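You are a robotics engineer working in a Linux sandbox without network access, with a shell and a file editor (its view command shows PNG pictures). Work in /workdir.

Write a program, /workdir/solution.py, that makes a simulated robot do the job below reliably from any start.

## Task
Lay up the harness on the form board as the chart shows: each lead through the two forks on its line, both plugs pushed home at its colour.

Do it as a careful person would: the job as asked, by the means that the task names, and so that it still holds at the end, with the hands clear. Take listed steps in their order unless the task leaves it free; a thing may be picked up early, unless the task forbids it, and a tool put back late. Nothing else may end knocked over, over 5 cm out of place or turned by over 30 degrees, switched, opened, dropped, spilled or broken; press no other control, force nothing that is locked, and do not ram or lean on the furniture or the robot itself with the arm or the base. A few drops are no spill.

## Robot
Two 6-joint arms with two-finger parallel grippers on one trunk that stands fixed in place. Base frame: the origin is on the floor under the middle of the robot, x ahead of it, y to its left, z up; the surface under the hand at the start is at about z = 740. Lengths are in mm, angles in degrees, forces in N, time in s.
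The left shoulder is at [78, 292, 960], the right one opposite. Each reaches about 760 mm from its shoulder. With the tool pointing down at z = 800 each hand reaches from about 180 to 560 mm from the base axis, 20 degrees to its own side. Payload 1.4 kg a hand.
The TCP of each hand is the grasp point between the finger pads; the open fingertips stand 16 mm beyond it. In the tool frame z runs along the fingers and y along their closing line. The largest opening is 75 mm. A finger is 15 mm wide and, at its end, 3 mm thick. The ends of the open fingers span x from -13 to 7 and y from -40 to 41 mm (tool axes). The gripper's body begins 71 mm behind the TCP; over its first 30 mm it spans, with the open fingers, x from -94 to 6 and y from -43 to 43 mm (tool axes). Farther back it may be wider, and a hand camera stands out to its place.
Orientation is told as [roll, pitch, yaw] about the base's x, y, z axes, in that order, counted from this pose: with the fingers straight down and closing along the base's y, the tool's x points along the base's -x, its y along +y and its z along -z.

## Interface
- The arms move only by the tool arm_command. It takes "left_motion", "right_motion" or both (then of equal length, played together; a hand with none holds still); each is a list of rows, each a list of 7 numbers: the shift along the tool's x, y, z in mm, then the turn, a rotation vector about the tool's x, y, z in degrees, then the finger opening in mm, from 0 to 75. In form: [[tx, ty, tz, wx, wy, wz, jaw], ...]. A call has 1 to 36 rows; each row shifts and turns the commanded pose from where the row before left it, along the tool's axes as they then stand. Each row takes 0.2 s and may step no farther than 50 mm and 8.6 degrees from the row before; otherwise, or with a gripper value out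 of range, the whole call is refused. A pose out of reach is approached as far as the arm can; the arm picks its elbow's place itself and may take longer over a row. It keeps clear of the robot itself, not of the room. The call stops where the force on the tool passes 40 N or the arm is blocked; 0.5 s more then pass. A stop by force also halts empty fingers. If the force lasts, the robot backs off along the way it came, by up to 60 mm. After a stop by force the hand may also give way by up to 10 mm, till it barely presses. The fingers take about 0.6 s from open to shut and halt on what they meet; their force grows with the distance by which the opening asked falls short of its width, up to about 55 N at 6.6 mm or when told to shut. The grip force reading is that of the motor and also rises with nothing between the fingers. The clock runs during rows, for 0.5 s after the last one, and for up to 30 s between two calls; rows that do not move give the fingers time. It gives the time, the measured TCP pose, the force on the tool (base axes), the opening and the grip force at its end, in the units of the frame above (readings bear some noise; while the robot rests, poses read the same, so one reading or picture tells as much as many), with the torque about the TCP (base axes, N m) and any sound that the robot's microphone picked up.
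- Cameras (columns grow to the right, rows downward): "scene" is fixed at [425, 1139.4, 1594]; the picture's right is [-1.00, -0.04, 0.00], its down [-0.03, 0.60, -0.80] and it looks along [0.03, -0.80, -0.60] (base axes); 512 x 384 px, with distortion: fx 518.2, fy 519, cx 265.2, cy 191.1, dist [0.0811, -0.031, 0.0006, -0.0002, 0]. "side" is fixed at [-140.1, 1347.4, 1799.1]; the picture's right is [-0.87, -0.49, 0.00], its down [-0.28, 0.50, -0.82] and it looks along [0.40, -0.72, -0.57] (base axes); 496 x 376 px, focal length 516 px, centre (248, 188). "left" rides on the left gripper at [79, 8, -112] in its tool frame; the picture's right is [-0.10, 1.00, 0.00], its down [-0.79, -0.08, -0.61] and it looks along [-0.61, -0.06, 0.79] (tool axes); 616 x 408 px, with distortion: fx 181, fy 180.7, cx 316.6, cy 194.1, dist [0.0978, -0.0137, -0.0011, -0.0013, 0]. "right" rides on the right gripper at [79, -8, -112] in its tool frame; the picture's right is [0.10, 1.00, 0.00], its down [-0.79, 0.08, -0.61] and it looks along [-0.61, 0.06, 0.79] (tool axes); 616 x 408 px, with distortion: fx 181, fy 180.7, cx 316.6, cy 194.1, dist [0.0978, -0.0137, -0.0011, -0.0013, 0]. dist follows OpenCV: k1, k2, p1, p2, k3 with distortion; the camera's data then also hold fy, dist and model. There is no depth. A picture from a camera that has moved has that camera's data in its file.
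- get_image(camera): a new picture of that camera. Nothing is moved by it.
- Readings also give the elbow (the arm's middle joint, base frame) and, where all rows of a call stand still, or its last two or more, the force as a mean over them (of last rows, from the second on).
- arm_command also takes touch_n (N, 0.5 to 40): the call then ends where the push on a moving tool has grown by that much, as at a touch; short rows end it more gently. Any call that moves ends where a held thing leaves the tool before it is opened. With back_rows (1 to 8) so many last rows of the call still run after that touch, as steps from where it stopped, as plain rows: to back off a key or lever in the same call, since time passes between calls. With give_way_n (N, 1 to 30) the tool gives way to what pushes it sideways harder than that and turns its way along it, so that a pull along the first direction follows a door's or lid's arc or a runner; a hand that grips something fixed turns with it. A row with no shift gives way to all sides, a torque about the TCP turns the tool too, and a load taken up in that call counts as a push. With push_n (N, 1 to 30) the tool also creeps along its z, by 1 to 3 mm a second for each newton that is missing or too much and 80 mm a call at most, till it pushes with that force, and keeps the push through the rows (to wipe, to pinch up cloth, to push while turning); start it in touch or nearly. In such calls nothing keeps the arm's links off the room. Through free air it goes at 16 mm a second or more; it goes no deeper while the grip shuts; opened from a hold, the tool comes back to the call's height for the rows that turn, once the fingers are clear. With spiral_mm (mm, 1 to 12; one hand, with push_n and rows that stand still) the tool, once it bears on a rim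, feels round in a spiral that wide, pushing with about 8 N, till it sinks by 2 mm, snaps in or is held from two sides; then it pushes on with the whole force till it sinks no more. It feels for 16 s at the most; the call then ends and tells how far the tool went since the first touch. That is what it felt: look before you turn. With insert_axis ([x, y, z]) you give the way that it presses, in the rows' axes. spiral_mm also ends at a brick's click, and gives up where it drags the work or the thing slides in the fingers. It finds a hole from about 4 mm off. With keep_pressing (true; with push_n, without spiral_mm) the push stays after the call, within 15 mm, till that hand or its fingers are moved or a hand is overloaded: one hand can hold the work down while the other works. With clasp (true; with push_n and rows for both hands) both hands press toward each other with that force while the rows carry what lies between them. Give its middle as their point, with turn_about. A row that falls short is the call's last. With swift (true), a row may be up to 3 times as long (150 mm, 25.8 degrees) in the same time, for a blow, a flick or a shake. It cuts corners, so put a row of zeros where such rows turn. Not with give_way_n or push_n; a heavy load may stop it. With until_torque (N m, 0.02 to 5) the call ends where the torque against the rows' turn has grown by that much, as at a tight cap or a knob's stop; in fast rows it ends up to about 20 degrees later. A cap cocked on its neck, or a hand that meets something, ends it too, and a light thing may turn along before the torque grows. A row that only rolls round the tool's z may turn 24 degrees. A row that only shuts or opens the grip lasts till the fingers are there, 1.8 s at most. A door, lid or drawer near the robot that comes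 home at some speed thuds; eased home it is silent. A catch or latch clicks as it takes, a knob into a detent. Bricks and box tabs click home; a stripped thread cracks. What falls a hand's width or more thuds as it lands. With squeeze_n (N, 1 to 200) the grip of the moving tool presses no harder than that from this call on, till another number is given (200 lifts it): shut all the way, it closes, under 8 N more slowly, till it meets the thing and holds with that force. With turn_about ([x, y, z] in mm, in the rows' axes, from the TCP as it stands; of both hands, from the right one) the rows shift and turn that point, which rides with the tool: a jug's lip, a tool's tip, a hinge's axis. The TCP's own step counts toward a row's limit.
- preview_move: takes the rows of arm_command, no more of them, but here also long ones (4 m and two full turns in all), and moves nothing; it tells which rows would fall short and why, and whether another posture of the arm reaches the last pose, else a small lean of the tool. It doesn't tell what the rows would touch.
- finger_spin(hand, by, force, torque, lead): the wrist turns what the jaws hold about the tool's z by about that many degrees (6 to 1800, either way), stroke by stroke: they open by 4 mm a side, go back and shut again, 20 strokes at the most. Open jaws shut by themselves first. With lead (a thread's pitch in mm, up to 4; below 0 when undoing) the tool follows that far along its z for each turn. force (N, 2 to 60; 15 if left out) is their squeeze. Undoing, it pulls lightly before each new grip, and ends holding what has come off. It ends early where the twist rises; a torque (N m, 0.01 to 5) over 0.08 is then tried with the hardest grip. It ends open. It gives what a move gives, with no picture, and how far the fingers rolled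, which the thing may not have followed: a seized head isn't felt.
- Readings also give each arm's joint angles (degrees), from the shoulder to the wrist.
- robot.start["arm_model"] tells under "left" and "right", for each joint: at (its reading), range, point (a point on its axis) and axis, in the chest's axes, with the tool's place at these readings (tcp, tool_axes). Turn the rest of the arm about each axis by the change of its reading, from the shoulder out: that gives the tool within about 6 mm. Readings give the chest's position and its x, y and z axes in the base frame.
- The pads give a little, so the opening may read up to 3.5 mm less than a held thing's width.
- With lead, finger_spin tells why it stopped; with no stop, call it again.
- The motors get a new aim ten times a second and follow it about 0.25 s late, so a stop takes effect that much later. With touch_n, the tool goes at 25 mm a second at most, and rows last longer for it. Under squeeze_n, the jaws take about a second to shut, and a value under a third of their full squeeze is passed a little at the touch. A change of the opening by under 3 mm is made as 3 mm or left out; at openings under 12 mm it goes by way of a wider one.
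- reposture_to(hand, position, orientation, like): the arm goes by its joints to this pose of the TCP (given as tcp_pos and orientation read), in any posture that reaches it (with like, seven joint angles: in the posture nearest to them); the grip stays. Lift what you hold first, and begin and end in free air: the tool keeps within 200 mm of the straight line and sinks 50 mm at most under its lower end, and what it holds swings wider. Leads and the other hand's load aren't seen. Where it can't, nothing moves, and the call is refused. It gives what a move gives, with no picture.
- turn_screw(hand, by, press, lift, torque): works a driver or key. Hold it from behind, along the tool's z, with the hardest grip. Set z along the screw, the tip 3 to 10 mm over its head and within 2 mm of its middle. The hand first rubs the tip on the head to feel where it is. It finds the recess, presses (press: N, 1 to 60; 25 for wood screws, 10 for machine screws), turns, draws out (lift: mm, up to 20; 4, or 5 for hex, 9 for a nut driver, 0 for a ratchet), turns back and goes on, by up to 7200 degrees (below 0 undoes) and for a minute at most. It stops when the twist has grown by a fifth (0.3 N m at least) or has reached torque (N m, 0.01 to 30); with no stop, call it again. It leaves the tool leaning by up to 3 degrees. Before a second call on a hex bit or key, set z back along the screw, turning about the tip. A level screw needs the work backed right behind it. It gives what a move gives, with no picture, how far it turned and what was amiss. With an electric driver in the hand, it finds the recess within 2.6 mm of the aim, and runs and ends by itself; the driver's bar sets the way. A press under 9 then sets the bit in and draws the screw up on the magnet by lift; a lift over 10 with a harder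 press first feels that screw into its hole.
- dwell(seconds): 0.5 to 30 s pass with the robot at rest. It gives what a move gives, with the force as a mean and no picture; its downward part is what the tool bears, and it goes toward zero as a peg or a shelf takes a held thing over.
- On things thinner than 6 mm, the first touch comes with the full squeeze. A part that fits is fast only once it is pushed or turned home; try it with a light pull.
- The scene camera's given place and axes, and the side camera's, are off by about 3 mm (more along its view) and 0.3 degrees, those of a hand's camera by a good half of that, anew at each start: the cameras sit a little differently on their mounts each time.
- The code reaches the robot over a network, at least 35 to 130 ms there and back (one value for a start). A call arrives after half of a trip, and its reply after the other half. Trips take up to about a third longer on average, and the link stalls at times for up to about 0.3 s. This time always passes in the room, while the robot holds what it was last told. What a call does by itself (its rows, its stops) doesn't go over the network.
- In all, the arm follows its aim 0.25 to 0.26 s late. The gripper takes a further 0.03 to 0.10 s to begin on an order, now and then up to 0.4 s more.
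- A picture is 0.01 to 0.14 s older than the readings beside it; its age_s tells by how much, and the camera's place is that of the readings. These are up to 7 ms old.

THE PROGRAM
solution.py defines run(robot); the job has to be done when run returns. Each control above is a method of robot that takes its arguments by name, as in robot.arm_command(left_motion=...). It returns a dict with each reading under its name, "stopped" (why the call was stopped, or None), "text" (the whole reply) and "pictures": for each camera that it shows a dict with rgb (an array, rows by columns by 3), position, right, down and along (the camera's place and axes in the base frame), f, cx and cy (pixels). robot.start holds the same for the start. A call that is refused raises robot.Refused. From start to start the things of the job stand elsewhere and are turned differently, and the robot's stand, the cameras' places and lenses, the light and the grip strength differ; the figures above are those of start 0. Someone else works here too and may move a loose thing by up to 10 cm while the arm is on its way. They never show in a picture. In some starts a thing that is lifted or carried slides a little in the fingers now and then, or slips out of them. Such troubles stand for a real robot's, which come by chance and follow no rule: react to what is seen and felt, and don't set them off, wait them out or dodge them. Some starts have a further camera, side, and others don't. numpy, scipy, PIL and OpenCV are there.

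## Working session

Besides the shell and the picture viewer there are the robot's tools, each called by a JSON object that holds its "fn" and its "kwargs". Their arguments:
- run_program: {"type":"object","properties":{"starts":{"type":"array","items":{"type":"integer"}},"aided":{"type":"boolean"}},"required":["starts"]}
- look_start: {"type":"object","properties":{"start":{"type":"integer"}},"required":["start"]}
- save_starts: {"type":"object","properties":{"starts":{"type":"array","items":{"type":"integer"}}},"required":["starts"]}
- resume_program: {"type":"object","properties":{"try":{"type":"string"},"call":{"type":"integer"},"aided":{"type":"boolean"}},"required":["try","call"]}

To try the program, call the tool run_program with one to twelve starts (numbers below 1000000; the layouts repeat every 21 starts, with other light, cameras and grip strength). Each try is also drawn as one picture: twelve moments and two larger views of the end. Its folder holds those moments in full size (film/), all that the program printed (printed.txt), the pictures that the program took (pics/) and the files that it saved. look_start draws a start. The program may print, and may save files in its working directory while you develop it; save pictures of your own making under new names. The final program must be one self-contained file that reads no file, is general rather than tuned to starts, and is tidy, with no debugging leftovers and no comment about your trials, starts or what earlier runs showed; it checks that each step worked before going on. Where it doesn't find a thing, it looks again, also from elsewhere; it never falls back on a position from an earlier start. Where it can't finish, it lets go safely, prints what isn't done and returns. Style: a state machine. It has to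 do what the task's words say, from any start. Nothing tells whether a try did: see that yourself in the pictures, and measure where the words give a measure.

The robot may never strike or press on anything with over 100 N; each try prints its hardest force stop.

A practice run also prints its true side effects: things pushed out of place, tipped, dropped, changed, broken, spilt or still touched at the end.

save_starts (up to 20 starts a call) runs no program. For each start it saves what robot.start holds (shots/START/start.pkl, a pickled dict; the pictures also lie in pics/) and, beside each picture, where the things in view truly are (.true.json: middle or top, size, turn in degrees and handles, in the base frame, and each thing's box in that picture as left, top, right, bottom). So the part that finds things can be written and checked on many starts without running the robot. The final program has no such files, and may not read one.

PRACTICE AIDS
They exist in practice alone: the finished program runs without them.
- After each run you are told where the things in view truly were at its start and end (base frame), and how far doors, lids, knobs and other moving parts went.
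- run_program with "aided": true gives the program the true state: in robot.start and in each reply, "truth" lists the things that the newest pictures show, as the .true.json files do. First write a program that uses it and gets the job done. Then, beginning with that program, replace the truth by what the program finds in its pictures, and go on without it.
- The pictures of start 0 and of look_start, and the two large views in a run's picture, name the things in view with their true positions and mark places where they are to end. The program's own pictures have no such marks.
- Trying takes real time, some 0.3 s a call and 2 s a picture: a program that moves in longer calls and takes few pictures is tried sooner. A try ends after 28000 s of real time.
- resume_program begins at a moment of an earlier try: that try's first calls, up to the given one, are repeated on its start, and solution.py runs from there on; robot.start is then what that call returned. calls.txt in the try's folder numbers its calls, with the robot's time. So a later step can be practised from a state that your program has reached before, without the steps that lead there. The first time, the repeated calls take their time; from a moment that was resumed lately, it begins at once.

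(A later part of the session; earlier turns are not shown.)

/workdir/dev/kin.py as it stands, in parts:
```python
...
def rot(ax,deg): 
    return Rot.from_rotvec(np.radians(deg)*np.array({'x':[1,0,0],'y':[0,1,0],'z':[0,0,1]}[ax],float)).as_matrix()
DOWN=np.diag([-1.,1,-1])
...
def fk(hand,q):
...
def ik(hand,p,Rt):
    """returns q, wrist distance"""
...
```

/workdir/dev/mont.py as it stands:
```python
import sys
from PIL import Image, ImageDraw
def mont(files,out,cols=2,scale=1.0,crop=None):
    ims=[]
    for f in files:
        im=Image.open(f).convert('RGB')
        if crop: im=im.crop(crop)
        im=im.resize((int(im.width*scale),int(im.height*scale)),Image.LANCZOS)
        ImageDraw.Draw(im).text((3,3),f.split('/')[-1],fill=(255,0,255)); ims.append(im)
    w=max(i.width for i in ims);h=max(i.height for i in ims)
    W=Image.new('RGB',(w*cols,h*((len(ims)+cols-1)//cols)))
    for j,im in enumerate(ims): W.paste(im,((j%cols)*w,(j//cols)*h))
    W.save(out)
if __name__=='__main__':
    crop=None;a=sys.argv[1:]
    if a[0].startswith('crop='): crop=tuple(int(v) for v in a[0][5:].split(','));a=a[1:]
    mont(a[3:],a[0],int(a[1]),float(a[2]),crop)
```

View /workdir/tmp/a.png

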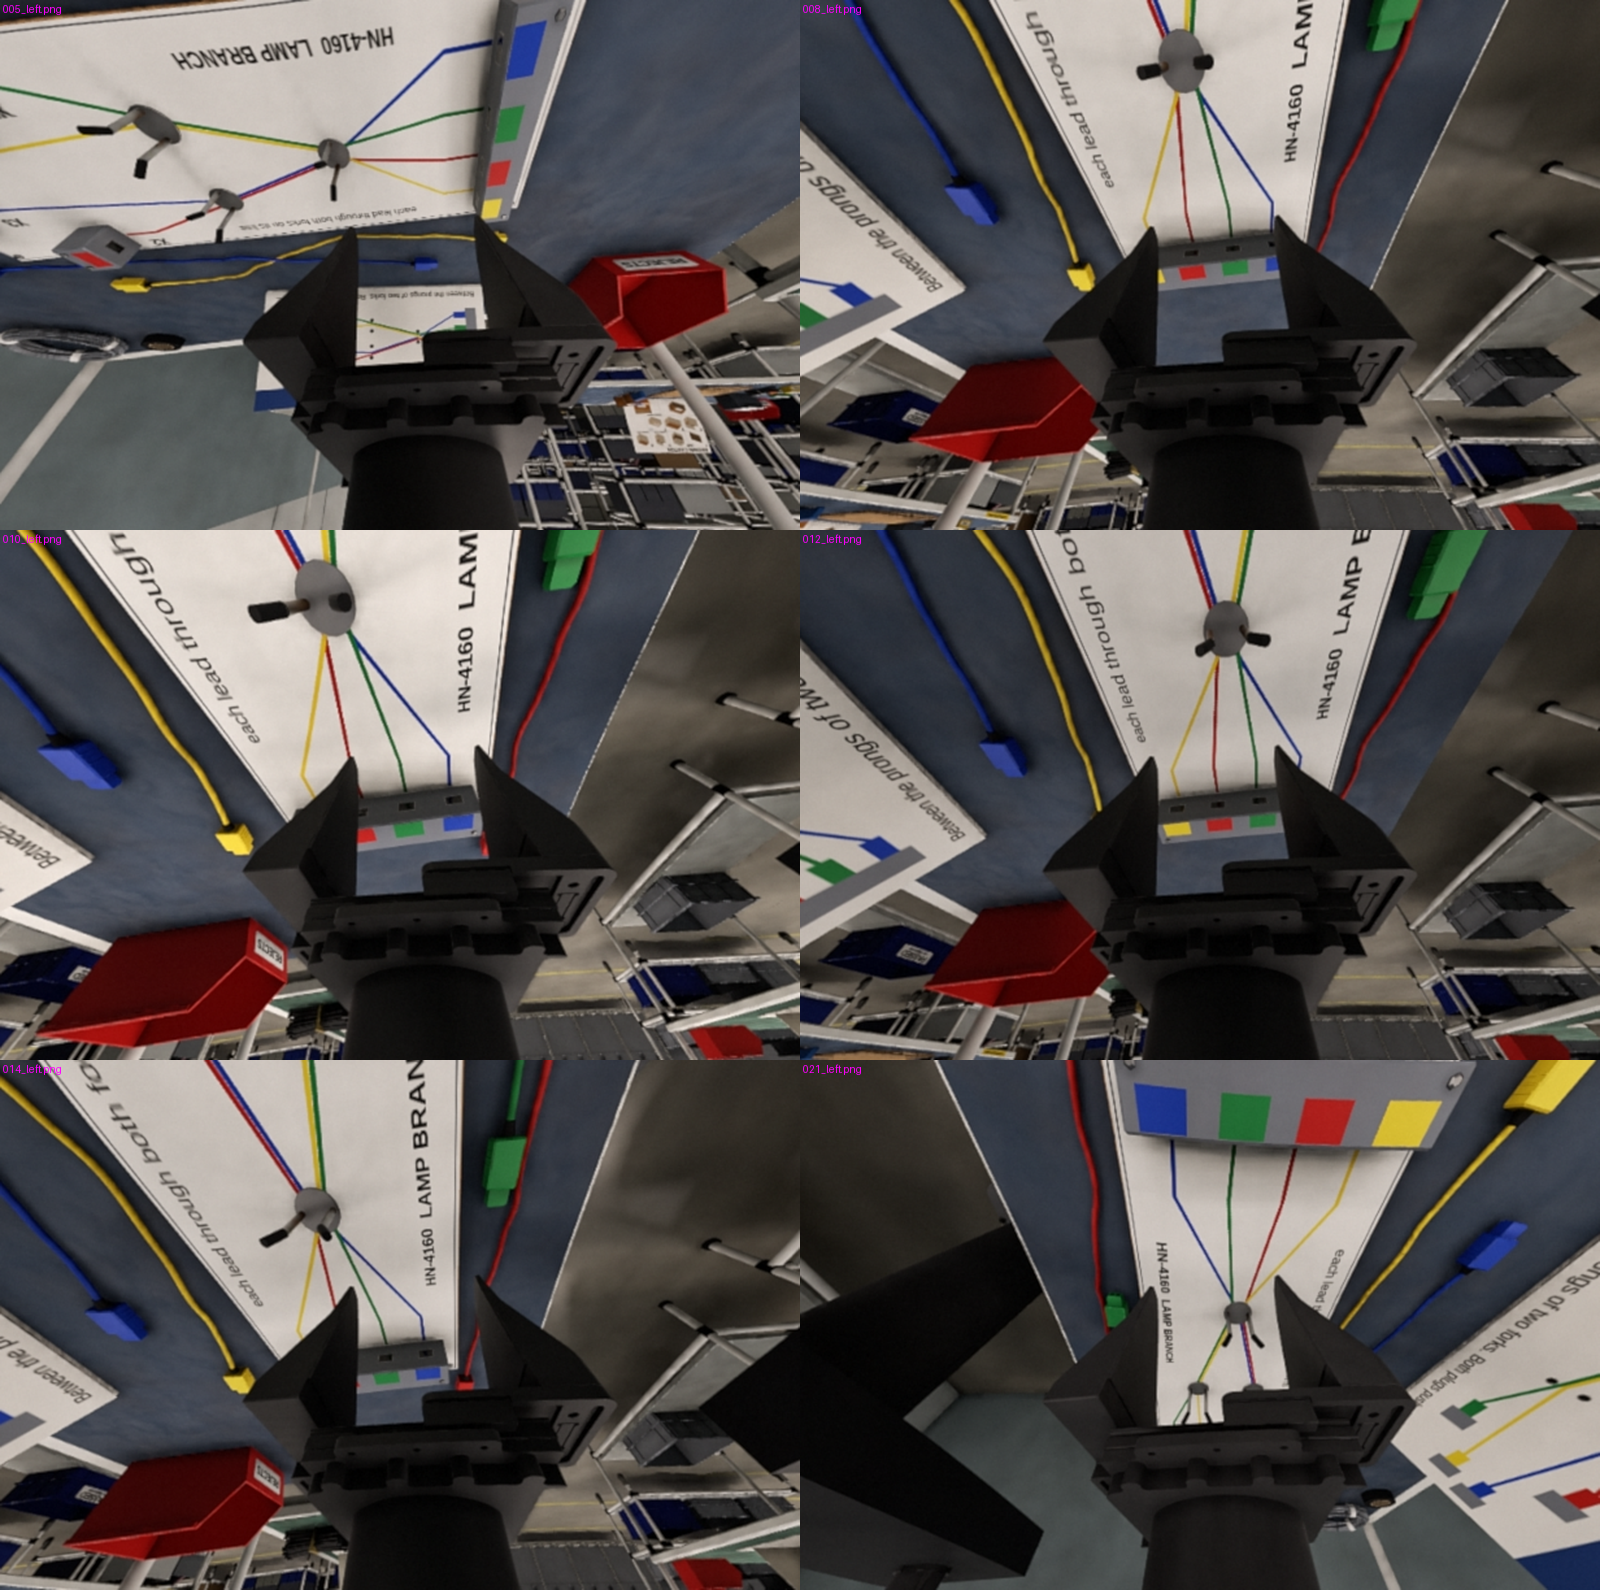

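View /workdir/tmp/b.png

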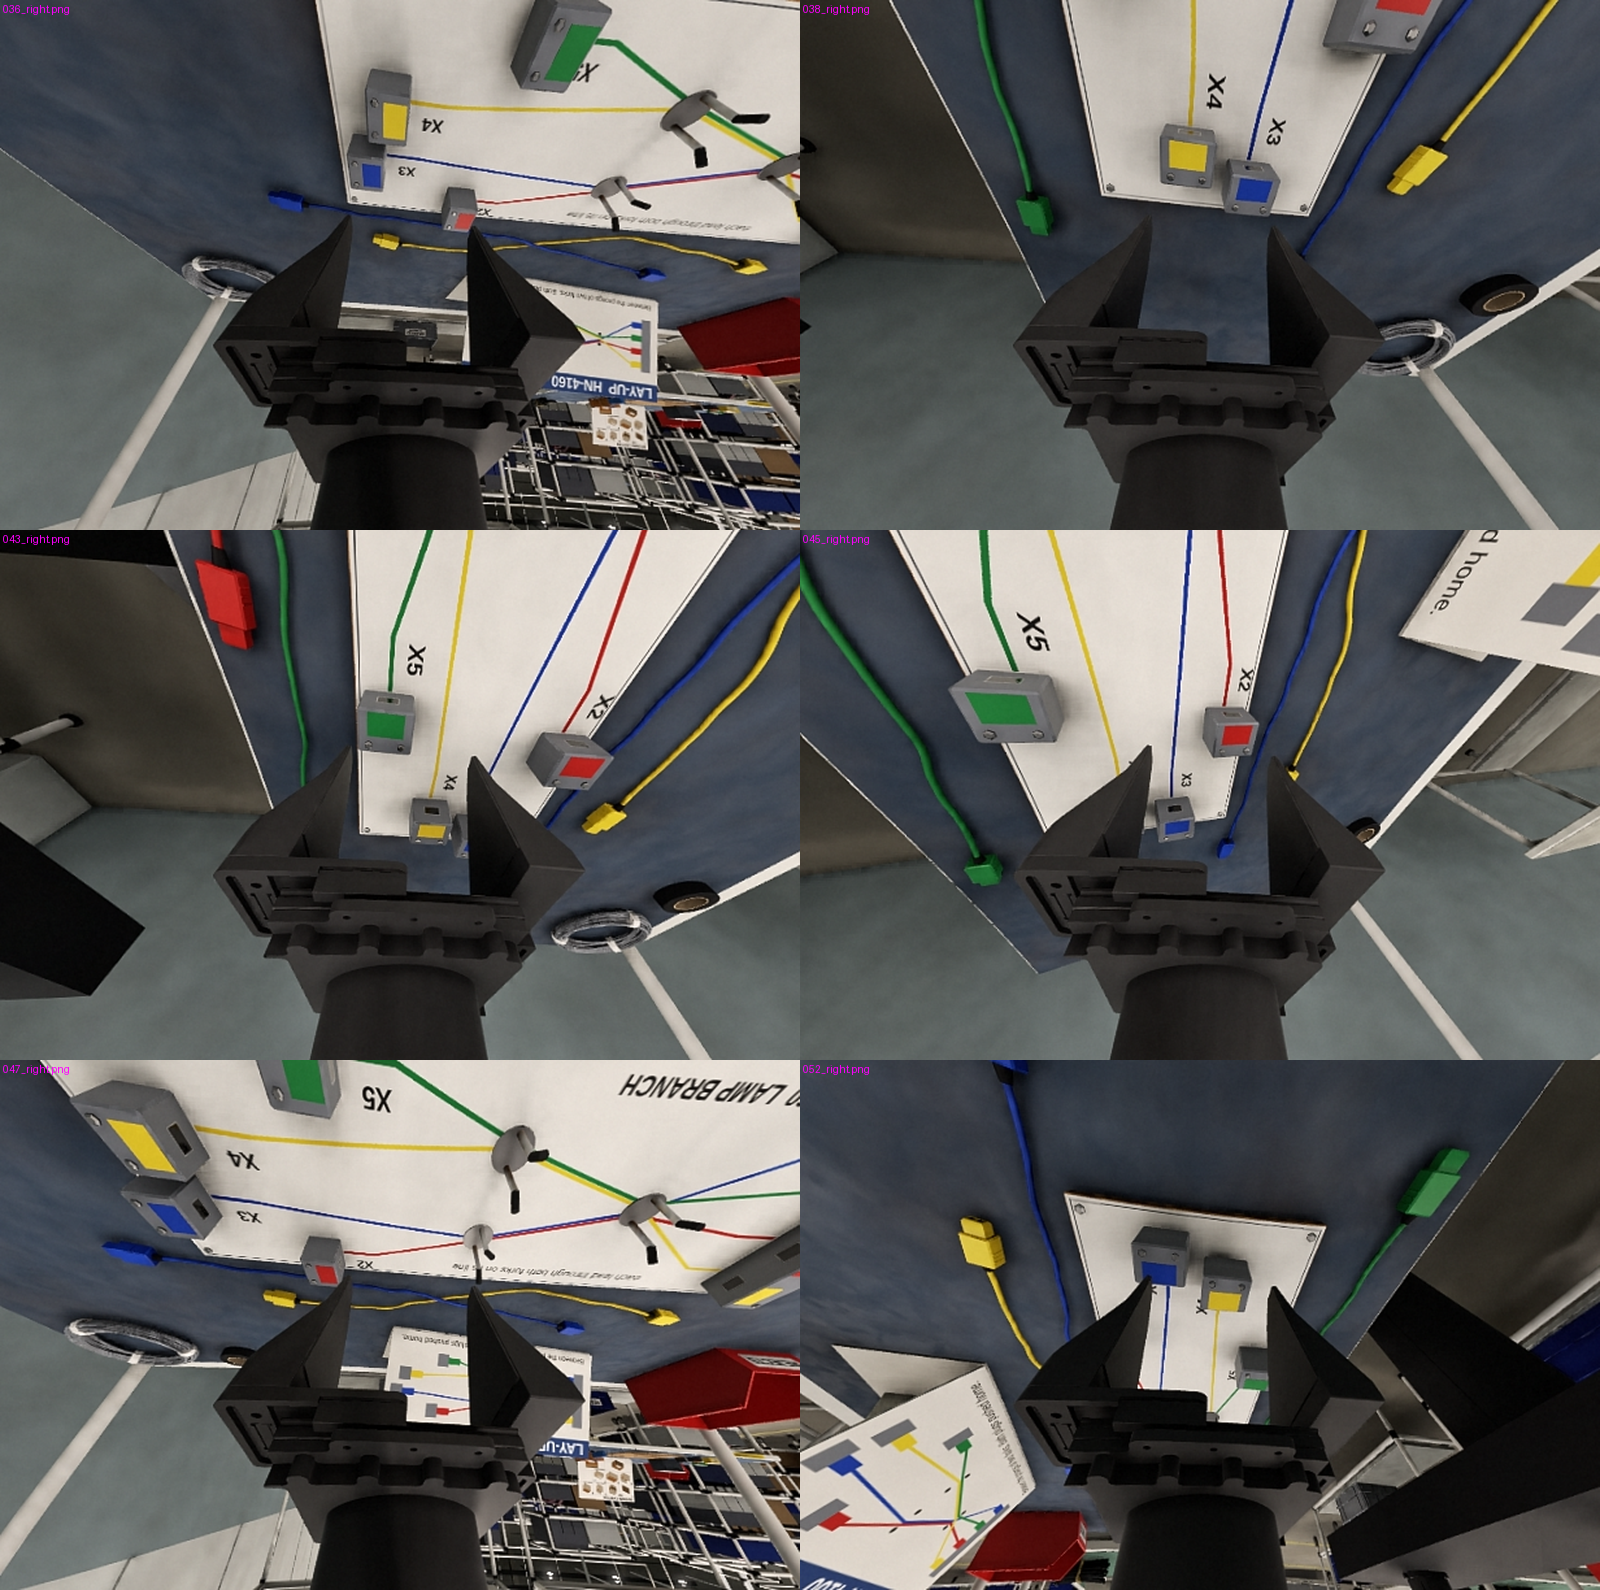

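```bash
cd /workdir; cat > dev/an1.py <<'EOF'
import sys; sys.path.insert(0,'dev')
from kin import *
np.set_printoptions(precision=2,suppress=True,linewidth=190)
log=pickle.load(open('runs/003_start0/log.pkl','rb'))
T=[('right',[330,-300,950],DOWN),('left',[520,250,900],rot('y',-15)@DOWN),('left',[520,250,850],rot('z',90)@DOWN),('left',[500,250,830],rot('z',90)@DOWN),('left',[550,220,840],rot('z',90)@DOWN),('left',[470,200,840],rot('z',90)@DOWN),('left',[520,100,880],rot('y',-15)@DOWN)]+[None]*7+[('right',[520,-200,900],rot('y',-15)@DOWN),('right',[520,-250,850],rot('z',-90)@DOWN),('right',[520,-220,835],rot('z',-90)@DOWN),('right',[470,-120,840],rot('z',-90)@DOWN),('right',[570,-130,850],rot('y',-15)@rot('z',-90)@DOWN),('right',[520,-50,880],rot('y',-15)@DOWN),('right',[520,-200,850],rot('z',90)@DOWN),('right',[520,-260,850],rot('z',90)@DOWN),('right',[330,-300,950],DOWN)]
def jac(h,q):
    p,R,_=fk(h,q);J=[]
    for i in range(6):
        d=np.zeros(6);d[i]=.01;p2,R2,_=fk(h,q+d)
        J.append(np.r_[(p2-p)/1000,Rot.from_matrix(R2@R.T).as_rotvec()]/np.radians(.01))
    return np.array(J).T
prev={}
for t,r in zip(T,log):
    if t is None: continue
    h,p,R=t; qc,d=ik(h,p,R); q=np.delete(r[h+'_joint angles'],2)
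    tau=jac(h,q).T@np.r_[r[h+'_contact_force'],r[h+'_torque']]
    print(h[0],'cmd-meas',qc-q,'dir',np.sign(q-prev.get(h,q)).astype(int),'tau',tau); prev[h]=q
print(log[7]['text'][:600])
EOF
python3 dev/an1.py
```

```text
r cmd-meas [-0.1  -1.2   0.71 -0.21 -0.6  -0.3 ] dir [0 0 0 0 0 0] tau [-0.11 -0.14 -0.37 -0.22  0.07  0.02]
l cmd-meas [-0.39  1.   -1.33  0.01  0.   -0.5 ] dir [0 0 0 0 0 0] tau [-0.06  0.44  0.8   0.58 -0.02 -0.01]
l cmd-meas [-0.25  0.52  0.49 -0.2  -0.5   0.25] dir [-1  1 -1  1 -1  1] tau [ 0.45 -0.38 -0.43 -0.21 -0.19  0.  ]
l cmd-meas [-0.12 -1.81  0.54 -0.42 -0.5   0.28] dir [-1 -1  1 -1  0  0] tau [ 0.19 -0.32 -0.75 -0.55 -0.07  0.1 ]
l cmd-meas [ 0.3   0.97 -1.4   0.62 -0.5   0.3 ] dir [ 1  1 -1  1  0  1] tau [-0.51  0.89  1.34  1.02  0.25 -0.19]
l cmd-meas [ 0.18 -0.91 -0.13  0.23 -0.4   0.18] dir [ 1 -1  1 -1 -1  1] tau [-0.19 -0.32 -0.66 -0.44  0.    0.09]
l cmd-meas [ 0.12  1.25 -1.46  0.7  -0.07 -0.6 ] dir [ 1  1 -1  1  1 -1] tau [-0.12  0.11  0.77  0.86  0.04 -0.03]
r cmd-meas [ 0.38  1.72 -2.48  0.59  0.56  0.67] dir [ 1  1 -1 -1  1  1] tau [ 0.21  0.3   0.78  0.67 -0.04 -0.05]
r cmd-meas [-0.25  0.22  1.09 -0.5  -0.3   0.65] dir [-1  1  1  1 -1  1] tau [ 0.22 -0.3  -0.5  -0.33 -0.04  0.05]
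r cmd-meas [ 0.37  0.54  0.59 -0.33 -0.3   0.87] dir [ 1  1  1 -1  0  1] tau [ 0.15 -0.59 -0.34 -0.02 -0.09 -0.01]
r cmd-meas [-0.05 -1.78  1.51 -0.83 -0.1   0.25] dir [ 1 -1  1 -1 -1  1] tau [-0.37 -0.05 -0.28 -0.21  0.1   0.03]
r cmd-meas [-0.7   0.79 -0.53 -0.66  0.37 -0.69] dir [-1  1 -1 -1  1 -1] tau [ 0.24  0.29  0.92  0.77 -0.12 -0.12]
r cmd-meas [ 0.05  0.13  1.   -0.47  0.31 -0.67] dir [ 1  1 -1  1  1 -1] tau [ 0.21 -0.06  0.15  0.3  -0.08  0.01]
r cmd-meas [-0.12 -1.72  0.84 -0.22  0.4  -0.22] dir [-1 -1  1 -1 -1 -1] tau [ 0.01  0.14 -0.23 -0.36 -0.02 -0.03]
r cmd-meas [-0.25 -1.46  0.55 -0.3   0.2  -0.55] dir [-1 -1  1 -1  1 -1] tau [-0.12 -0.28 -0.75 -0.65  0.08 -0.07]
r cmd-meas [-0.4  -0.9   0.71  0.49  0.    0.2 ] dir [-1 -1  1  1  1  1] tau [-0.06 -0.41 -0.41 -0.    0.06 -0.03]
time: 17.5
left_tcp_pos: [532.9, 96.5, 863.7]
left_orientation: [4.6, -4.0, -79.3]
left_contact_force: [0.3, 0.9, -0.9]
left_torque: [-0.03, -0.09, 0.01]
left_gripper_width: 75.0
left_grip_force: 0.2
left_joint angles: [27.0, 71.8, 0.0, 17.4, 84.7, 89.6, -52.1]
left_elbow: [301.1, 177.2, 1041.9]
left hand out of reach, approached as far as the arm can: row 12 (row 12: joint 4 at its end (1 is at the shoulder); short by 2.0 mm and 4.0 degrees)
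right_tcp_pos: [331.7, -301.8, 947.4]
right_orientation: [-0.6, 0.8, -0.2]
right_contact_force: [0.9, 0.6, 1.8]
right_torque: [-0.02, 0.02, 0.02]
right_g
```

```bash
cd /workdir; cat > dev/head.py <<'EOF'
import numpy as np, time, pickle
from scipy.spatial.transform import Rotation as Rot
np.set_printoptions(precision=2,suppress=True,linewidth=190)
def rot(ax,deg): 
    return Rot.from_rotvec(np.radians(deg)*np.array({'x':[1,0,0],'y':[0,1,0],'z':[0,0,1]}[ax],float)).as_matrix()
DOWN=np.diag([-1.,1,-1])
LIM=np.array([[-148,173],[-88,118],[2,175],[-88,88],[2,178],[-118,118]])
def fk(hand,q):
    s=1 if hand=='right' else -1
    q1,q2,q3,q4,q5,q6=q
    R=rot('z',s*q1); p=np.array([60,-300*s,960.])+R@[20,0,0]
    R=R@rot('y',q2); p=p+R@[0,0,264]
    R=R@rot('y',q3-90); p=p+R@[245,0,60]
    R=R@rot('y',q4-90); p=p+R@[0,0,-74]
    R=R@rot('x',-s*(q5-90))@rot('z',-s*q6); p=p+R@[-44,0,-166.3]
    return p,R@DOWN
def ik(hand,p,Rt):
    s=1 if hand=='right' else -1
    R=Rt@DOWN
    w5=np.array(p)-R@[-44,0,-166.3]-[60,-300*s,960]
    az=np.degrees(np.arctan2(w5[1],w5[0]))
    M=rot('z',-az)@R
    a,b,c=Rot.from_matrix(M).as_euler('YXZ',degrees=True)
    w=rot('z',-az)@w5-rot('y',a)@[0,0,-74]-[20,0,0]
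    d=np.hypot(w[0],w[2]); L1=264;L2=np.hypot(245,60)
    ce=(d*d-L1*L1-L2*L2)/(2*L1*L2)
    e=np.degrees(np.arccos(np.clip(ce,-1,1)))
    q3=e+np.degrees(np.arctan2(60,245))
    q2=np.degrees(np.arctan2(w[0],w[2])-np.arctan2(L2*np.sin(np.radians(e)),L1+L2*np.cos(np.radians(e))))
    q4=a+180-q2-q3
    return np.array([s*az,q2,q3,q4,90-s*b,-s*c]),d
def ok(h,p,R):
    q,d=ik(h,p,R); return d<515.5 and np.all(q>LIM[:,0]+1) and np.all(q<LIM[:,1]-1)
def pose(r,h): return np.array(r[h+'_tcp_pos']),Rot.from_euler('xyz',r[h+'_orientation'],degrees=True).as_matrix()@DOWN
def joints(r,h): return np.delete(r[h+'_joint angles'],2)
def row(a,b,jaw): return [*map(float,a[1].T@(b[0]-a[0])),*map(float,np.degrees(Rot.from_matrix(a[1].T@b[1]).as_rotvec())),float(jaw)]
class Bot:
    def __init__(s,robot):
        s.robot=robot; s.r=robot.start; s.cmd={h:pose(s.r,h) for h in ('left','right')}; s.jaw={h:75 for h in s.cmd}; s.log=[]
    def send(s,h,poses,jaw=None,**kw):
        if jaw is not None: s.jaw[h]=jaw
        for k in range(0,len(poses),36):
            rows=[]
            for b in poses[k:k+36]:
                rows.append(row(s.cmd[h],b,s.jaw[h])); s.cmd[h]=b
            s.r=r=s.robot.arm_command(**{h+'_motion':rows},**kw)
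            s.log.append(dict(kind='move',h=h,cmd=s.cmd[h],r={k:v for k,v in r.items() if k!='pictures'}))
            if r['stopped'] or 'reach' in r['text']: print('!!',r['stopped'],[l for l in r['text'].split('\n') if 'reach' in l or 'stop' in l]); break
        return r
    def go(s,h,p,R,jaw=None,step=30,turn=6,joint=False,hold=0,**kw):
        p=np.array(p,float); p0,R0=s.cmd[h]
        if not ok(h,p,R): print('unreachable',h,p,ik(h,p,R)); return None
        rv=Rot.from_matrix(R0.T@R).as_rotvec()
        n=int(max(1,np.ceil(np.linalg.norm(p-p0)/step),np.ceil(np.degrees(np.linalg.norm(rv))/turn)))
        P=[(p0+(p-p0)*i/n,R0@Rot.from_rotvec(rv*i/n).as_matrix()) for i in range(1,n+1)]
        if joint or not all(ok(h,*x) for x in P):
            q0=ik(h,p0,R0)[0];q1=ik(h,p,R)[0]; n=int(max(n*1.3,np.abs(q1-q0).max()/turn*1.2))+1
            P=[fk(h,q0+(q1-q0)*i/n) for i in range(1,n+1)]
        return s.send(h,P+[P[-1]]*hold,jaw,**kw)
    def goq(s,h,q,n=1,hold=0,**kw):
        q0=ik(h,*s.cmd[h])[0]
        P=[fk(h,q0+(q-q0)*i/n) for i in range(1,n+1)]
        return s.send(h,P+[P[-1]]*hold,**kw)
    def show(s,h,tag=''):
        p,R=pose(s.r,h); print(tag,h[0],'p',p,'err',p-s.cmd[h][0],'dq',ik(h,*s.cmd[h])[0]-joints(s.r,h),'F',s.r[h+'_contact_force'],'w',s.r[h+'_gripper_width'],s.r[h+'_grip_force'])
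    def pic(s,c):
        g=s.robot.get_image(camera=c)
        s.log.append(dict(kind='pic',cam=c,taken=g.get('taken'),truth=g.get('truth'),pic=g['pictures'][c],r={k:v for k,v in s.r.items() if k!='pictures'}))
        return g
    def dump(s): pickle.dump(s.log,open('log.pkl','wb'))
def campose(pc,R,h):
    return np.array(pc,float)-R@[79,8 if h=='left' else -8,-112],R
EOF
cat > dev/e2.py <<'EOF'
def run(robot):
    b=Bot(robot)
    try:
        print(robot.preview_move(right_motion=[[10,0,0,0,0,0,75]])['text'])
        print(robot.preview_move(right_motion=[[-600,0,0,0,0,0,75]])['text'])
        def view(h,pc,R):
            if b.go(h,*campose(pc,R,h),hold=1): b.show(h); g=b.pic(h)
        h='right'
        b.go(h,[450,-250,930],rot('z',-90)@DOWN)
        R=rot('x',-50)@rot('z',-90)@DOWN
        view(h,[520,-170,850],R)
        view(h,[520,-185,826],R)
        view(h,[500,-195,826],R)
        view(h,[550,-205,830],rot('y',-10)@R)
        view(h,[450,-75,845],rot('x',-35)@rot('z',-90)@DOWN)
        view(h,[480,-60,845],rot('x',-35)@rot('z',-90)@DOWN)
        b.go(h,[450,-300,900],DOWN)
        view(h,[300,-309,820],rot('y',-35)@DOWN)
        view(h,[330,-309,805],rot('y',-38)@DOWN)
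        b.go(h,[400,-330,850],DOWN)
        view(h,[361,-355,815],rot('x',35)@rot('z',90)@DOWN)
        view(h,[361,-270,815],rot('x',-35)@rot('z',-90)@DOWN)
        b.go(h,[450,-250,930],DOWN)
        view(h,[330,-150,1000],rot('y',10)@DOWN)
        view(h,[420,-100,1020],rot('y',10)@DOWN)
        # small steps
        b.go(h,[500,-230,830],rot('z',-90)@DOWN,hold=2); b.show(h,'base')
        q=ik(h,*b.cmd[h])[0]
        for j in range(6):
            for d in [.5,1,2,3,2,1,0,-1,-2,-3,-2,0]:
                qq=q.copy();qq[j]+=d; b.goq(h,qq,2); print(j,d,joints(b.r,h)-q,b.r[h+'_contact_force'])
        b.go(h,[330,-350,950],DOWN)
        h='left'
        b.go(h,[450,250,930],rot('z',90)@DOWN)
        R=rot('x',50)@rot('z',90)@DOWN
        view(h,[520,190,860],R)
        view(h,[520,200,835],R)
        view(h,[470,205,835],R)
        view(h,[570,205,835],rot('y',-10)@R)
        b.go(h,[450,250,930],DOWN)
        view(h,[420,100,1020],rot('y',10)@DOWN)
        view(h,[420,120,850],rot('y',-35)@DOWN)
        view(h,[420,0,870],rot('y',-35)@DOWN)
        b.go(h,[330,350,950],DOWN)
        b.pic('scene'); b.pic('side')
    finally: b.dump()
EOF
cat dev/head.py dev/e2.py > solution.py
```

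```text
(no output)
```

{"fn": "run_program", "kwargs": {"starts": [0], "aided": true}}

```text
start 0: the program ran to its end; ended at 145 s after 119 calls; force stops 0; side effects: none; picture: runs/004_start0/film.png
truly, at the start (base frame, mm): red lead middle [383.0, 181.0, 743.0]; red plug middle [416.0, 424.0, 747.0], turned -8.0 degrees; red plug middle [350.0, -61.0, 747.0], turned 172.0 degrees; blue lead middle [689.0, -54.0, 743.0]; blue plug middle [744.0, 248.0, 747.0], turned -9.0 degrees; blue plug middle [648.0, -358.0, 747.0], turned 170.0 degrees; yellow lead middle [694.0, 65.0, 743.0]; yellow plug middle [698.0, 355.0, 747.0], turned -10.0 degrees; yellow plug middle [715.0, -224.0, 747.0], turned 167.0 degrees; green lead middle [379.0, -75.0, 743.0]; green plug middle [396.0, 160.0, 747.0], turned -4.0 degrees; green plug middle [361.0, -309.0, 747.0], turned 176.0 degrees
truly, at the end (base frame, mm): red lead middle [383.0, 181.0, 743.0]; red plug middle [416.0, 424.0, 747.0], turned -8.0 degrees; red plug middle [350.0, -61.0, 747.0], turned 172.0 degrees; blue lead middle [689.0, -54.0, 743.0]; blue plug middle [744.0, 248.0, 747.0], turned -9.0 degrees; blue plug middle [648.0, -358.0, 747.0], turned 170.0 degrees; yellow lead middle [694.0, 65.0, 743.0]; yellow plug middle [698.0, 355.0, 747.0], turned -10.0 degrees; yellow plug middle [715.0, -224.0, 747.0], turned 167.0 degrees; green lead middle [379.0, -75.0, 743.0]; green plug middle [396.0, 160.0, 747.0], turned -4.0 degrees; green plug middle [361.0, -309.0, 747.0], turned 176.0 degrees
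 0.1   0.12] [-1.7, 0.6, -0.3]
3 -3 [ 0.12 -0.05 -0.25 -2.4   0.1   0.12] [0.2, 0.1, -0.7]
3 -2 [ 0.12 -0.05 -0.15 -2.4   0.1   0.12] [-0.1, -0.4, -0.3]
3 0 [ 0.02 -0.05 -0.15 -0.1   0.1   0.02] [-0.4, 0.3, 0.0]
4 0.5 [ 0.02  0.05 -0.15 -0.    0.4   0.02] [-2.1, -0.6, 0.3]
4 1 [ 0.12 -0.05 -0.35 -0.    0.7   0.12] [0.8, 0.7, 0.2]
4 2 [ 0.12  0.05 -0.45  0.2   1.6   0.02] [-2.1, -1.1, -0.1]
4 3 [ 0.12  0.05 -0.45  0.2   2.8   0.12] [-0.4, 0.4, 0.7]
4 2 [ 0.12  0.05 -0.45  0.2   2.5   0.12] [-0.4, 0.2, -0.6]
4 1 [ 0.22  0.05 -0.45  0.3   1.8   0.12] [0.1, 0.5, -0.4]
4 0 [ 0.22 -0.05 -0.25 -0.    0.4   0.12] [-0.5, -1.8, 0.5]
4 -1 [ 0.22  0.05 -0.25  0.1  -0.2   0.12] [-0.5, 1.7, 0.9]
4 -2 [ 0.22  0.05 -0.35  0.3  -1.4   0.12] [-1.0, -0.6, 0.1]
4 -3 [ 0.22 -0.05 -0.15 -0.   -2.2   0.12] [0.4, 0.6, 0.4]
4 -2 [ 0.22 -0.05 -0.05 -0.   -1.8   0.12] [0.5, 0.7, -0.3]
4 0 [ 0.22 -0.05 -0.05 -0.   -0.2   0.12] [1.2, 0.0, 0.5]
5 0.5 [ 0.22  0.05 -0.05 -0.    0.    0.42] [-0.3, -0.3, 0.2]
5 1 [ 0.12  0.05 -0.05 -0.    0.2   0.72] [-1.3, -0.1, -0.3]
5 2 [ 0.22  0.05 -0.05 -0.    0.1   1.72] [-1.9, -0.5, 0.7]
5 3 [ 0.12 -0.05 -0.05 -0.    0.1   3.02] [0.5, 1.2, 0.8]
5 2 [ 0.12  0.05 -0.05 -0.    0.1   2.52] [-0.5, 0.4, 0.3]
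5 1 [ 0.12  0.05 -0.05 -0.    0.1   1.52] [-0.7, 0.1, 0.0]
5 0 [ 0.22  0.05 -0.05 -0.    0.1   0.62] [-1.6, 0.2, 0.1]
5 -1 [ 0.12  0.05 -0.05 -0.    0.1  -0.38] [0.1, -0.4, -0.8]
5 -2 [ 0.22  0.05 -0.05 -0.    0.1  -1.28] [0.5, 0.8, -0.3]
5 -3 [ 0.12  0.05 -0.05 -0.    0.1  -2.28] [-0.3, 0.0, 0.2]
5 -2 [ 0.12  0.05 -0.05 -0.    0.1  -1.98] [-1.3, -0.3, 0.6]
5 0 [ 0.12  0.05 -0.25  0.1   0.1  -0.38] [-1.8, -0.1, -0.4]
 l p [528.4 328.7 851.2] err [0.4  2.12 2.67] dq [ 0.41  0.68 -0.37  0.43  0.6   0.56] F [-2.8, 0.0, -0.1] w 75.0 0.1
 l p [531.4 332.4 829.8] err [ 3.4  -4.18  6.27] dq [-0.29  0.82  0.3   0.05  0.6  -0.16] F [-0.1, -0.7, -0.1] w 75.0 0.1
 l p [478.9 339.4 818.2] err [ 0.9  -2.18 -5.33] dq [-0.06 -1.12  0.83 -0.28  0.57  0.09] F [0.8, 0.0, -0.5] w 75.0 0.1
 l p [584.8 335.3 828.7] err [ 4.93 -6.28  3.61] dq [-0.48 -0.71  2.38 -1.31  0.5  -0.57] F [-2.0, 0.0, 1.3] w 75.0 0.2
unreachable left [478.35  92.   895.98] (array([ 22.98,  72.53,  13.76, 102.93,  86.11,  22.66]), np.float64(550.0733906555816))
 l p [553.3 112.9 814.7] err [ 4.35  0.9  11.13] dq [ 0.43  1.22  0.17 -0.07  0.39  0.42] F [-0.4, 1.4, 0.8] w 75.0 0.1
 l p [545.1  60.6 820.9] err [-3.85 68.6  -2.67] dq [ 3.44  0.61 -0.57 -8.38 -6.78  3.02] F [-3.9, 11.4, 1.8] w 74.1 0.0
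```

```bash
cd /workdir; head -72 runs/004_start0/printed.txt | cut -c1-260; ls runs/004_start0/pics | grep png | tr '\n' ' '
```

```text
every row is in reach
right hand would fall short: row 1 (row 1: joint 4 at its end (1 is at the shoulder); short by 518.0 mm and 0.0 degrees; no clear posture reaches the last pose from here)
 r p [ 527.  -306.8  841.2] err [-1.   -0.22  2.67] dq [ 0.18  1.04 -0.93  0.5   0.62  0.3 ] F [-1.5, -0.9, -1.0] w 75.0 0.0
 r p [ 530.7 -315.8  822.3] err [2.7  5.78 7.77] dq [-0.49  0.73  0.79 -0.79  0.69 -0.55] F [-0.7, 0.1, 0.2] w 75.0 0.1
 r p [ 505.3 -327.4  803.3] err [ -2.7    4.18 -11.23] dq [-0.43 -2.03  1.04 -0.94  0.64 -0.7 ] F [2.1, 0.7, -0.7] w 75.0 0.0
 r p [ 557.  -337.1  818.7] err [-2.87  4.48 -1.39] dq [-0.5   0.03 -0.15 -0.88  0.41 -1.03] F [-2.3, 0.2, -0.3] w 75.0 0.2
 r p [ 482.7 -222.1  796.2] err [ 24.7  -18.15  -2.37] dq [ 1.73 -1.41  1.16  3.34 -4.5  -1.52] F [6.1, -2.9, -1.6] w 75.0 0.1
 r p [ 489.5 -189.3  802.1] err [ 1.5  -0.35  3.53] dq [-0.29  0.75 -0.73  0.49 -0.9  -0.88] F [-0.5, -1.5, 0.5] w 75.0 0.0
 r p [ 437.2 -298.3  780.5] err [8.25 2.7  6.93] dq [-0.49  0.36  1.35 -0.81 -0.31 -0.35] F [-0.9, -0.1, 1.0] w 75.0 0.0
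 r p [ 459.7 -299.   766.3] err [-1.51  2.    0.92] dq [-0.37  0.34  0.35 -1.39 -0.31 -0.34] F [-1.0, 0.2, 0.4] w 75.0 0.0
 r p [ 356.6 -227.   771.8] err [ 3.6  -0.95  3.23] dq [-0.25  0.73  0.21  0.06 -0.85 -1.22] F [1.1, -0.2, 0.0] w 75.0 0.1
 r p [ 368.8 -393.9  769.3] err [-0.2   5.05  0.73] dq [-0.7   0.54 -0.49 -0.03  0.38 -0.19] F [-0.8, 0.5, 0.8] w 75.0 0.0
 r p [ 387.5 -142.3  882.8] err [-0.85 -0.3   6.82] dq [-0.27  1.03 -0.   -0.51 -0.65  0.03] F [0.4, 0.4, 0.5] w 75.0 0.1
unreachable right [478.35 -92.   895.98] (array([ 22.98,  72.53,  13.76, 102.93,  86.11,  22.66]), np.float64(550.0733906555816))
base r p [ 502.  -226.9  836.7] err [2.  3.1 6.7] dq [-0.32  0.25  1.05 -1.    0.    0.08] F [0.2, 0.1, 0.9] w 75.0 0.0
0 0.5 [ 0.52 -0.35 -1.05  0.9   0.2   0.02] [0.5, 0.9, 0.4]
0 1 [ 0.82 -0.35 -0.95  0.7   0.1   0.02] [0.4, -0.1, 0.0]
0 2 [ 1.92 -0.35 -0.55  0.6   0.1   0.12] [-0.7, -0.2, 0.3]
0 3 [ 2.82 -0.35 -0.55  0.6   0.1   0.22] [-1.2, -1.5, 0.5]
0 2 [ 2.52 -0.35 -0.55  0.6   0.1   0.22] [-0.9, 0.3, 0.3]
0 1 [ 1.52 -0.25 -0.55  0.6   0.1   0.22] [0.2, 0.3, -0.6]
0 0 [ 0.32 -0.25 -0.55  0.6   0.1   0.12] [-0.3, -0.4, 0.0]
0 -1 [-0.58 -0.25 -0.55  0.6   0.1   0.22] [-0.7, -0.3, 0.1]
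0 -2 [-1.68 -0.25 -0.55  0.6   0.1   0.22] [-0.9, 0.2, 0.2]
0 -3 [-2.68 -0.35 -0.05 -0.    0.1   0.12] [0.6, -0.9, 0.1]
0 -2 [-2.38 -0.25 -0.05  0.2   0.1   0.12] [-1.0, -0.8, -0.9]
0 0 [-0.28 -0.35 -0.15  0.3   0.1   0.02] [0.1, 0.8, 0.2]
1 0.5 [-0.08 -0.25 -0.15  0.3   0.1   0.12] [0.1, -0.5, 0.6]
1 1 [-0.08 -0.05 -0.05  0.2   0.1   0.12] [-0.3, -0.5, -0.1]
1 2 [-0.08  1.35 -0.15  0.3   0.1   0.12] [0.7, 0.2, 0.3]
1 3 [-0.08  2.35 -0.15  0.2   0.1   0.12] [0.3, 0.0, -0.1]
1 2 [-0.08  2.25 -0.05  0.2   0.1   0.12] [-0.5, -0.4, 0.6]
1 1 [ 0.02  2.05 -0.05  0.1   0.1   0.12] [0.6, 0.0, -0.8]
1 0 [ 0.02  1.15 -0.05  0.1   0.1   0.12] [0.2, -0.6, -0.4]
1 -1 [ 0.02  0.15  0.05 -0.    0.1   0.12] [2.9, 0.1, -1.0]
1 -2 [ 0.02 -0.65  0.05 -0.    0.1   0.12] [1.8, 0.2, -0.7]
1 -3 [ 0.02 -1.55 -0.15  0.1   0.1   0.02] [0.7, 0.1, -0.2]
1 -2 [ 0.02 -1.55 -0.15  0.1   0.1   0.02] [0.5, 0.0, 0.3]
1 0 [ 0.02 -0.65 -0.25  0.2   0.1   0.02] [-1.3, 0.2, -0.4]
2 0.5 [ 0.02 -0.55 -0.05  0.1   0.1   0.12] [0.3, -0.5, 0.4]
2 1 [ 0.02 -0.55  0.75  0.1   0.1   0.02] [0.5, -0.1, 1.0]
2 2 [ 0.02 -0.45  1.75 -0.1   0.1   0.12] [-1.0, -0.2, 0.0]
2 3 [ 0.12 -0.35  2.35 -0.    0.1   0.02] [0.4, 0.1, 0.9]
2 2 [ 0.12 -0.35  2.15  0.2   0.1   0.12] [-2.0, -0.9, -0.6]
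2 1 [ 0.12 -0.15  1.05  0.3   0.1   0.12] [-2.9, -0.2, 0.7]
2 0 [ 0.12 -0.05 -0.25  0.3   0.1   0.12] [-2.7, -0.4, 0.0]
2 -1 [ 0.12 -0.05 -1.15  0.4   0.1   0.12] [-3.1, -0.2, -0.5]
2 -2 [ 0.12 -0.05 -2.05  0.4   0.1   0.12] [-1.6, 0.1, 0.1]
2 -3 [ 0.12  0.05 -3.15  0.4   0.1   0.12] [-0.7, -1.0, -0.4]
2 -2 [ 0.12 -0.05 -2.75  0.2   0.1   0.02] [0.7, 0.8, 1.0]
2 0 [ 0.12 -0.05 -0.45  0.1   0.1   0.12] [0.3, -0.4, 0.0]
3 0.5 [ 0.12 -0.05 -0.45  0.6   0.1   0.12] [-0.5, -0.5, 0.8]
3 1 [ 0.12 -0.05 -0.45  0.9   0.1   0.12] [-1.1, -0.1, 0.5]
3 2 [ 0.12 -0.05 -0.45  1.5   0.1   0.02] [0.4, -0.5, 0.4]
3 3 [ 0.12 -0.05 -0.15  2.7   0.1   0.12] [-1.5, -0.1, -0.4]
3 2 [ 0.12 -0.05 -0.15  2.2   0.1   0.02] [0.2, -1.0, 0.4]
3 1 [ 0.12 -0.05 -0.15  1.2   0.1   0.02] [-0.5, 0.1, -0.7]
3 0 [ 0.02 -0.05 -0.15  0.4   0.1   0.02] [-0.1, 0.2, 0.1]
3 -1 [ 0.12 -0.05 -0.15 -0.1   0.1   0.12] [-0.6, 0.0, 0.2]
3 -2 [ 0.22 -0.05 -0.25 -1.6   0.1   0.12] [-1.7, 0.6, -0.3]
3 -3 [ 0.12 -0.05 -0.25 -2.4   0.1   0.12] [0.2, 0.1, -0.7]
3 -2 [ 0.12 -0.05 -0.15 -2.4   0.1   0.12] [-0.1, -0.4, -0.3]
3 0 [ 0.02 -0.05 -0.15 -0.1   0.1   0.02] [-0.4, 0.3, 0.0]
4 0.5 [ 0.02  0.05 -0.15 -0.    0.4   0.02] [-2.1, -0.6, 0.3]
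4 1 [ 0.12 -0.05 -0.35 -0.    0.7   0.12] [0.8, 0.7, 0.2]
4 2 [ 0.12  0.05 -0.45  0.2   1.6   0.02] [-2.1, -1.1, -0.1]
4 3 [ 0.12  0.05 -0.45  0.2   2.8   0.12] [-0.4, 0.4, 0.7]
4 2 [ 0.12  0.05 -0.45  0.2   2.5   0.12] [-0.4, 0.2, -0.6]
4 1 [ 0.22  0.05 -0.45  0.3   1.8   0.12] [0.1, 0.5, -0.4]
4 0 [ 0.22 -0.05 -0.25 -0.    0.4   0.12] [-0.5, -1.8, 0.5]
4 -1 [ 0.22  0.05 -0.25  0.1  -0.2   0.12] [-0.5, 1.7, 0.9]
4 -2 [ 0.22  0.05 -0.35  0.3  -1.4   0.12] [-1.0, -0.6, 0.1]
000_left.png 000_right.png 000_scene.png 000_side.png 006_right.png 008_right.png 010_right.png 012_right.png 015_right.png 017_right.png 021_right.png 023_right.png 027_right.png 030_right.png 034_right.png 127_left.png 129_left.png 131_left.png 133_left.png 137_left.png 139_left.png 142_scene.png 143_side.png 
```

```bash
cd /workdir; P=runs/004_start0/pics; python3 dev/mont.py crop=150,0,470,200 tmp/a.png 2 2.5 $P/008_right.png $P/010_right.png $P/015_right.png $P/023_right.png $P/027_right.png $P/030_right.png $P/131_left.png $P/139_left.png
```

```text
(no output)
```

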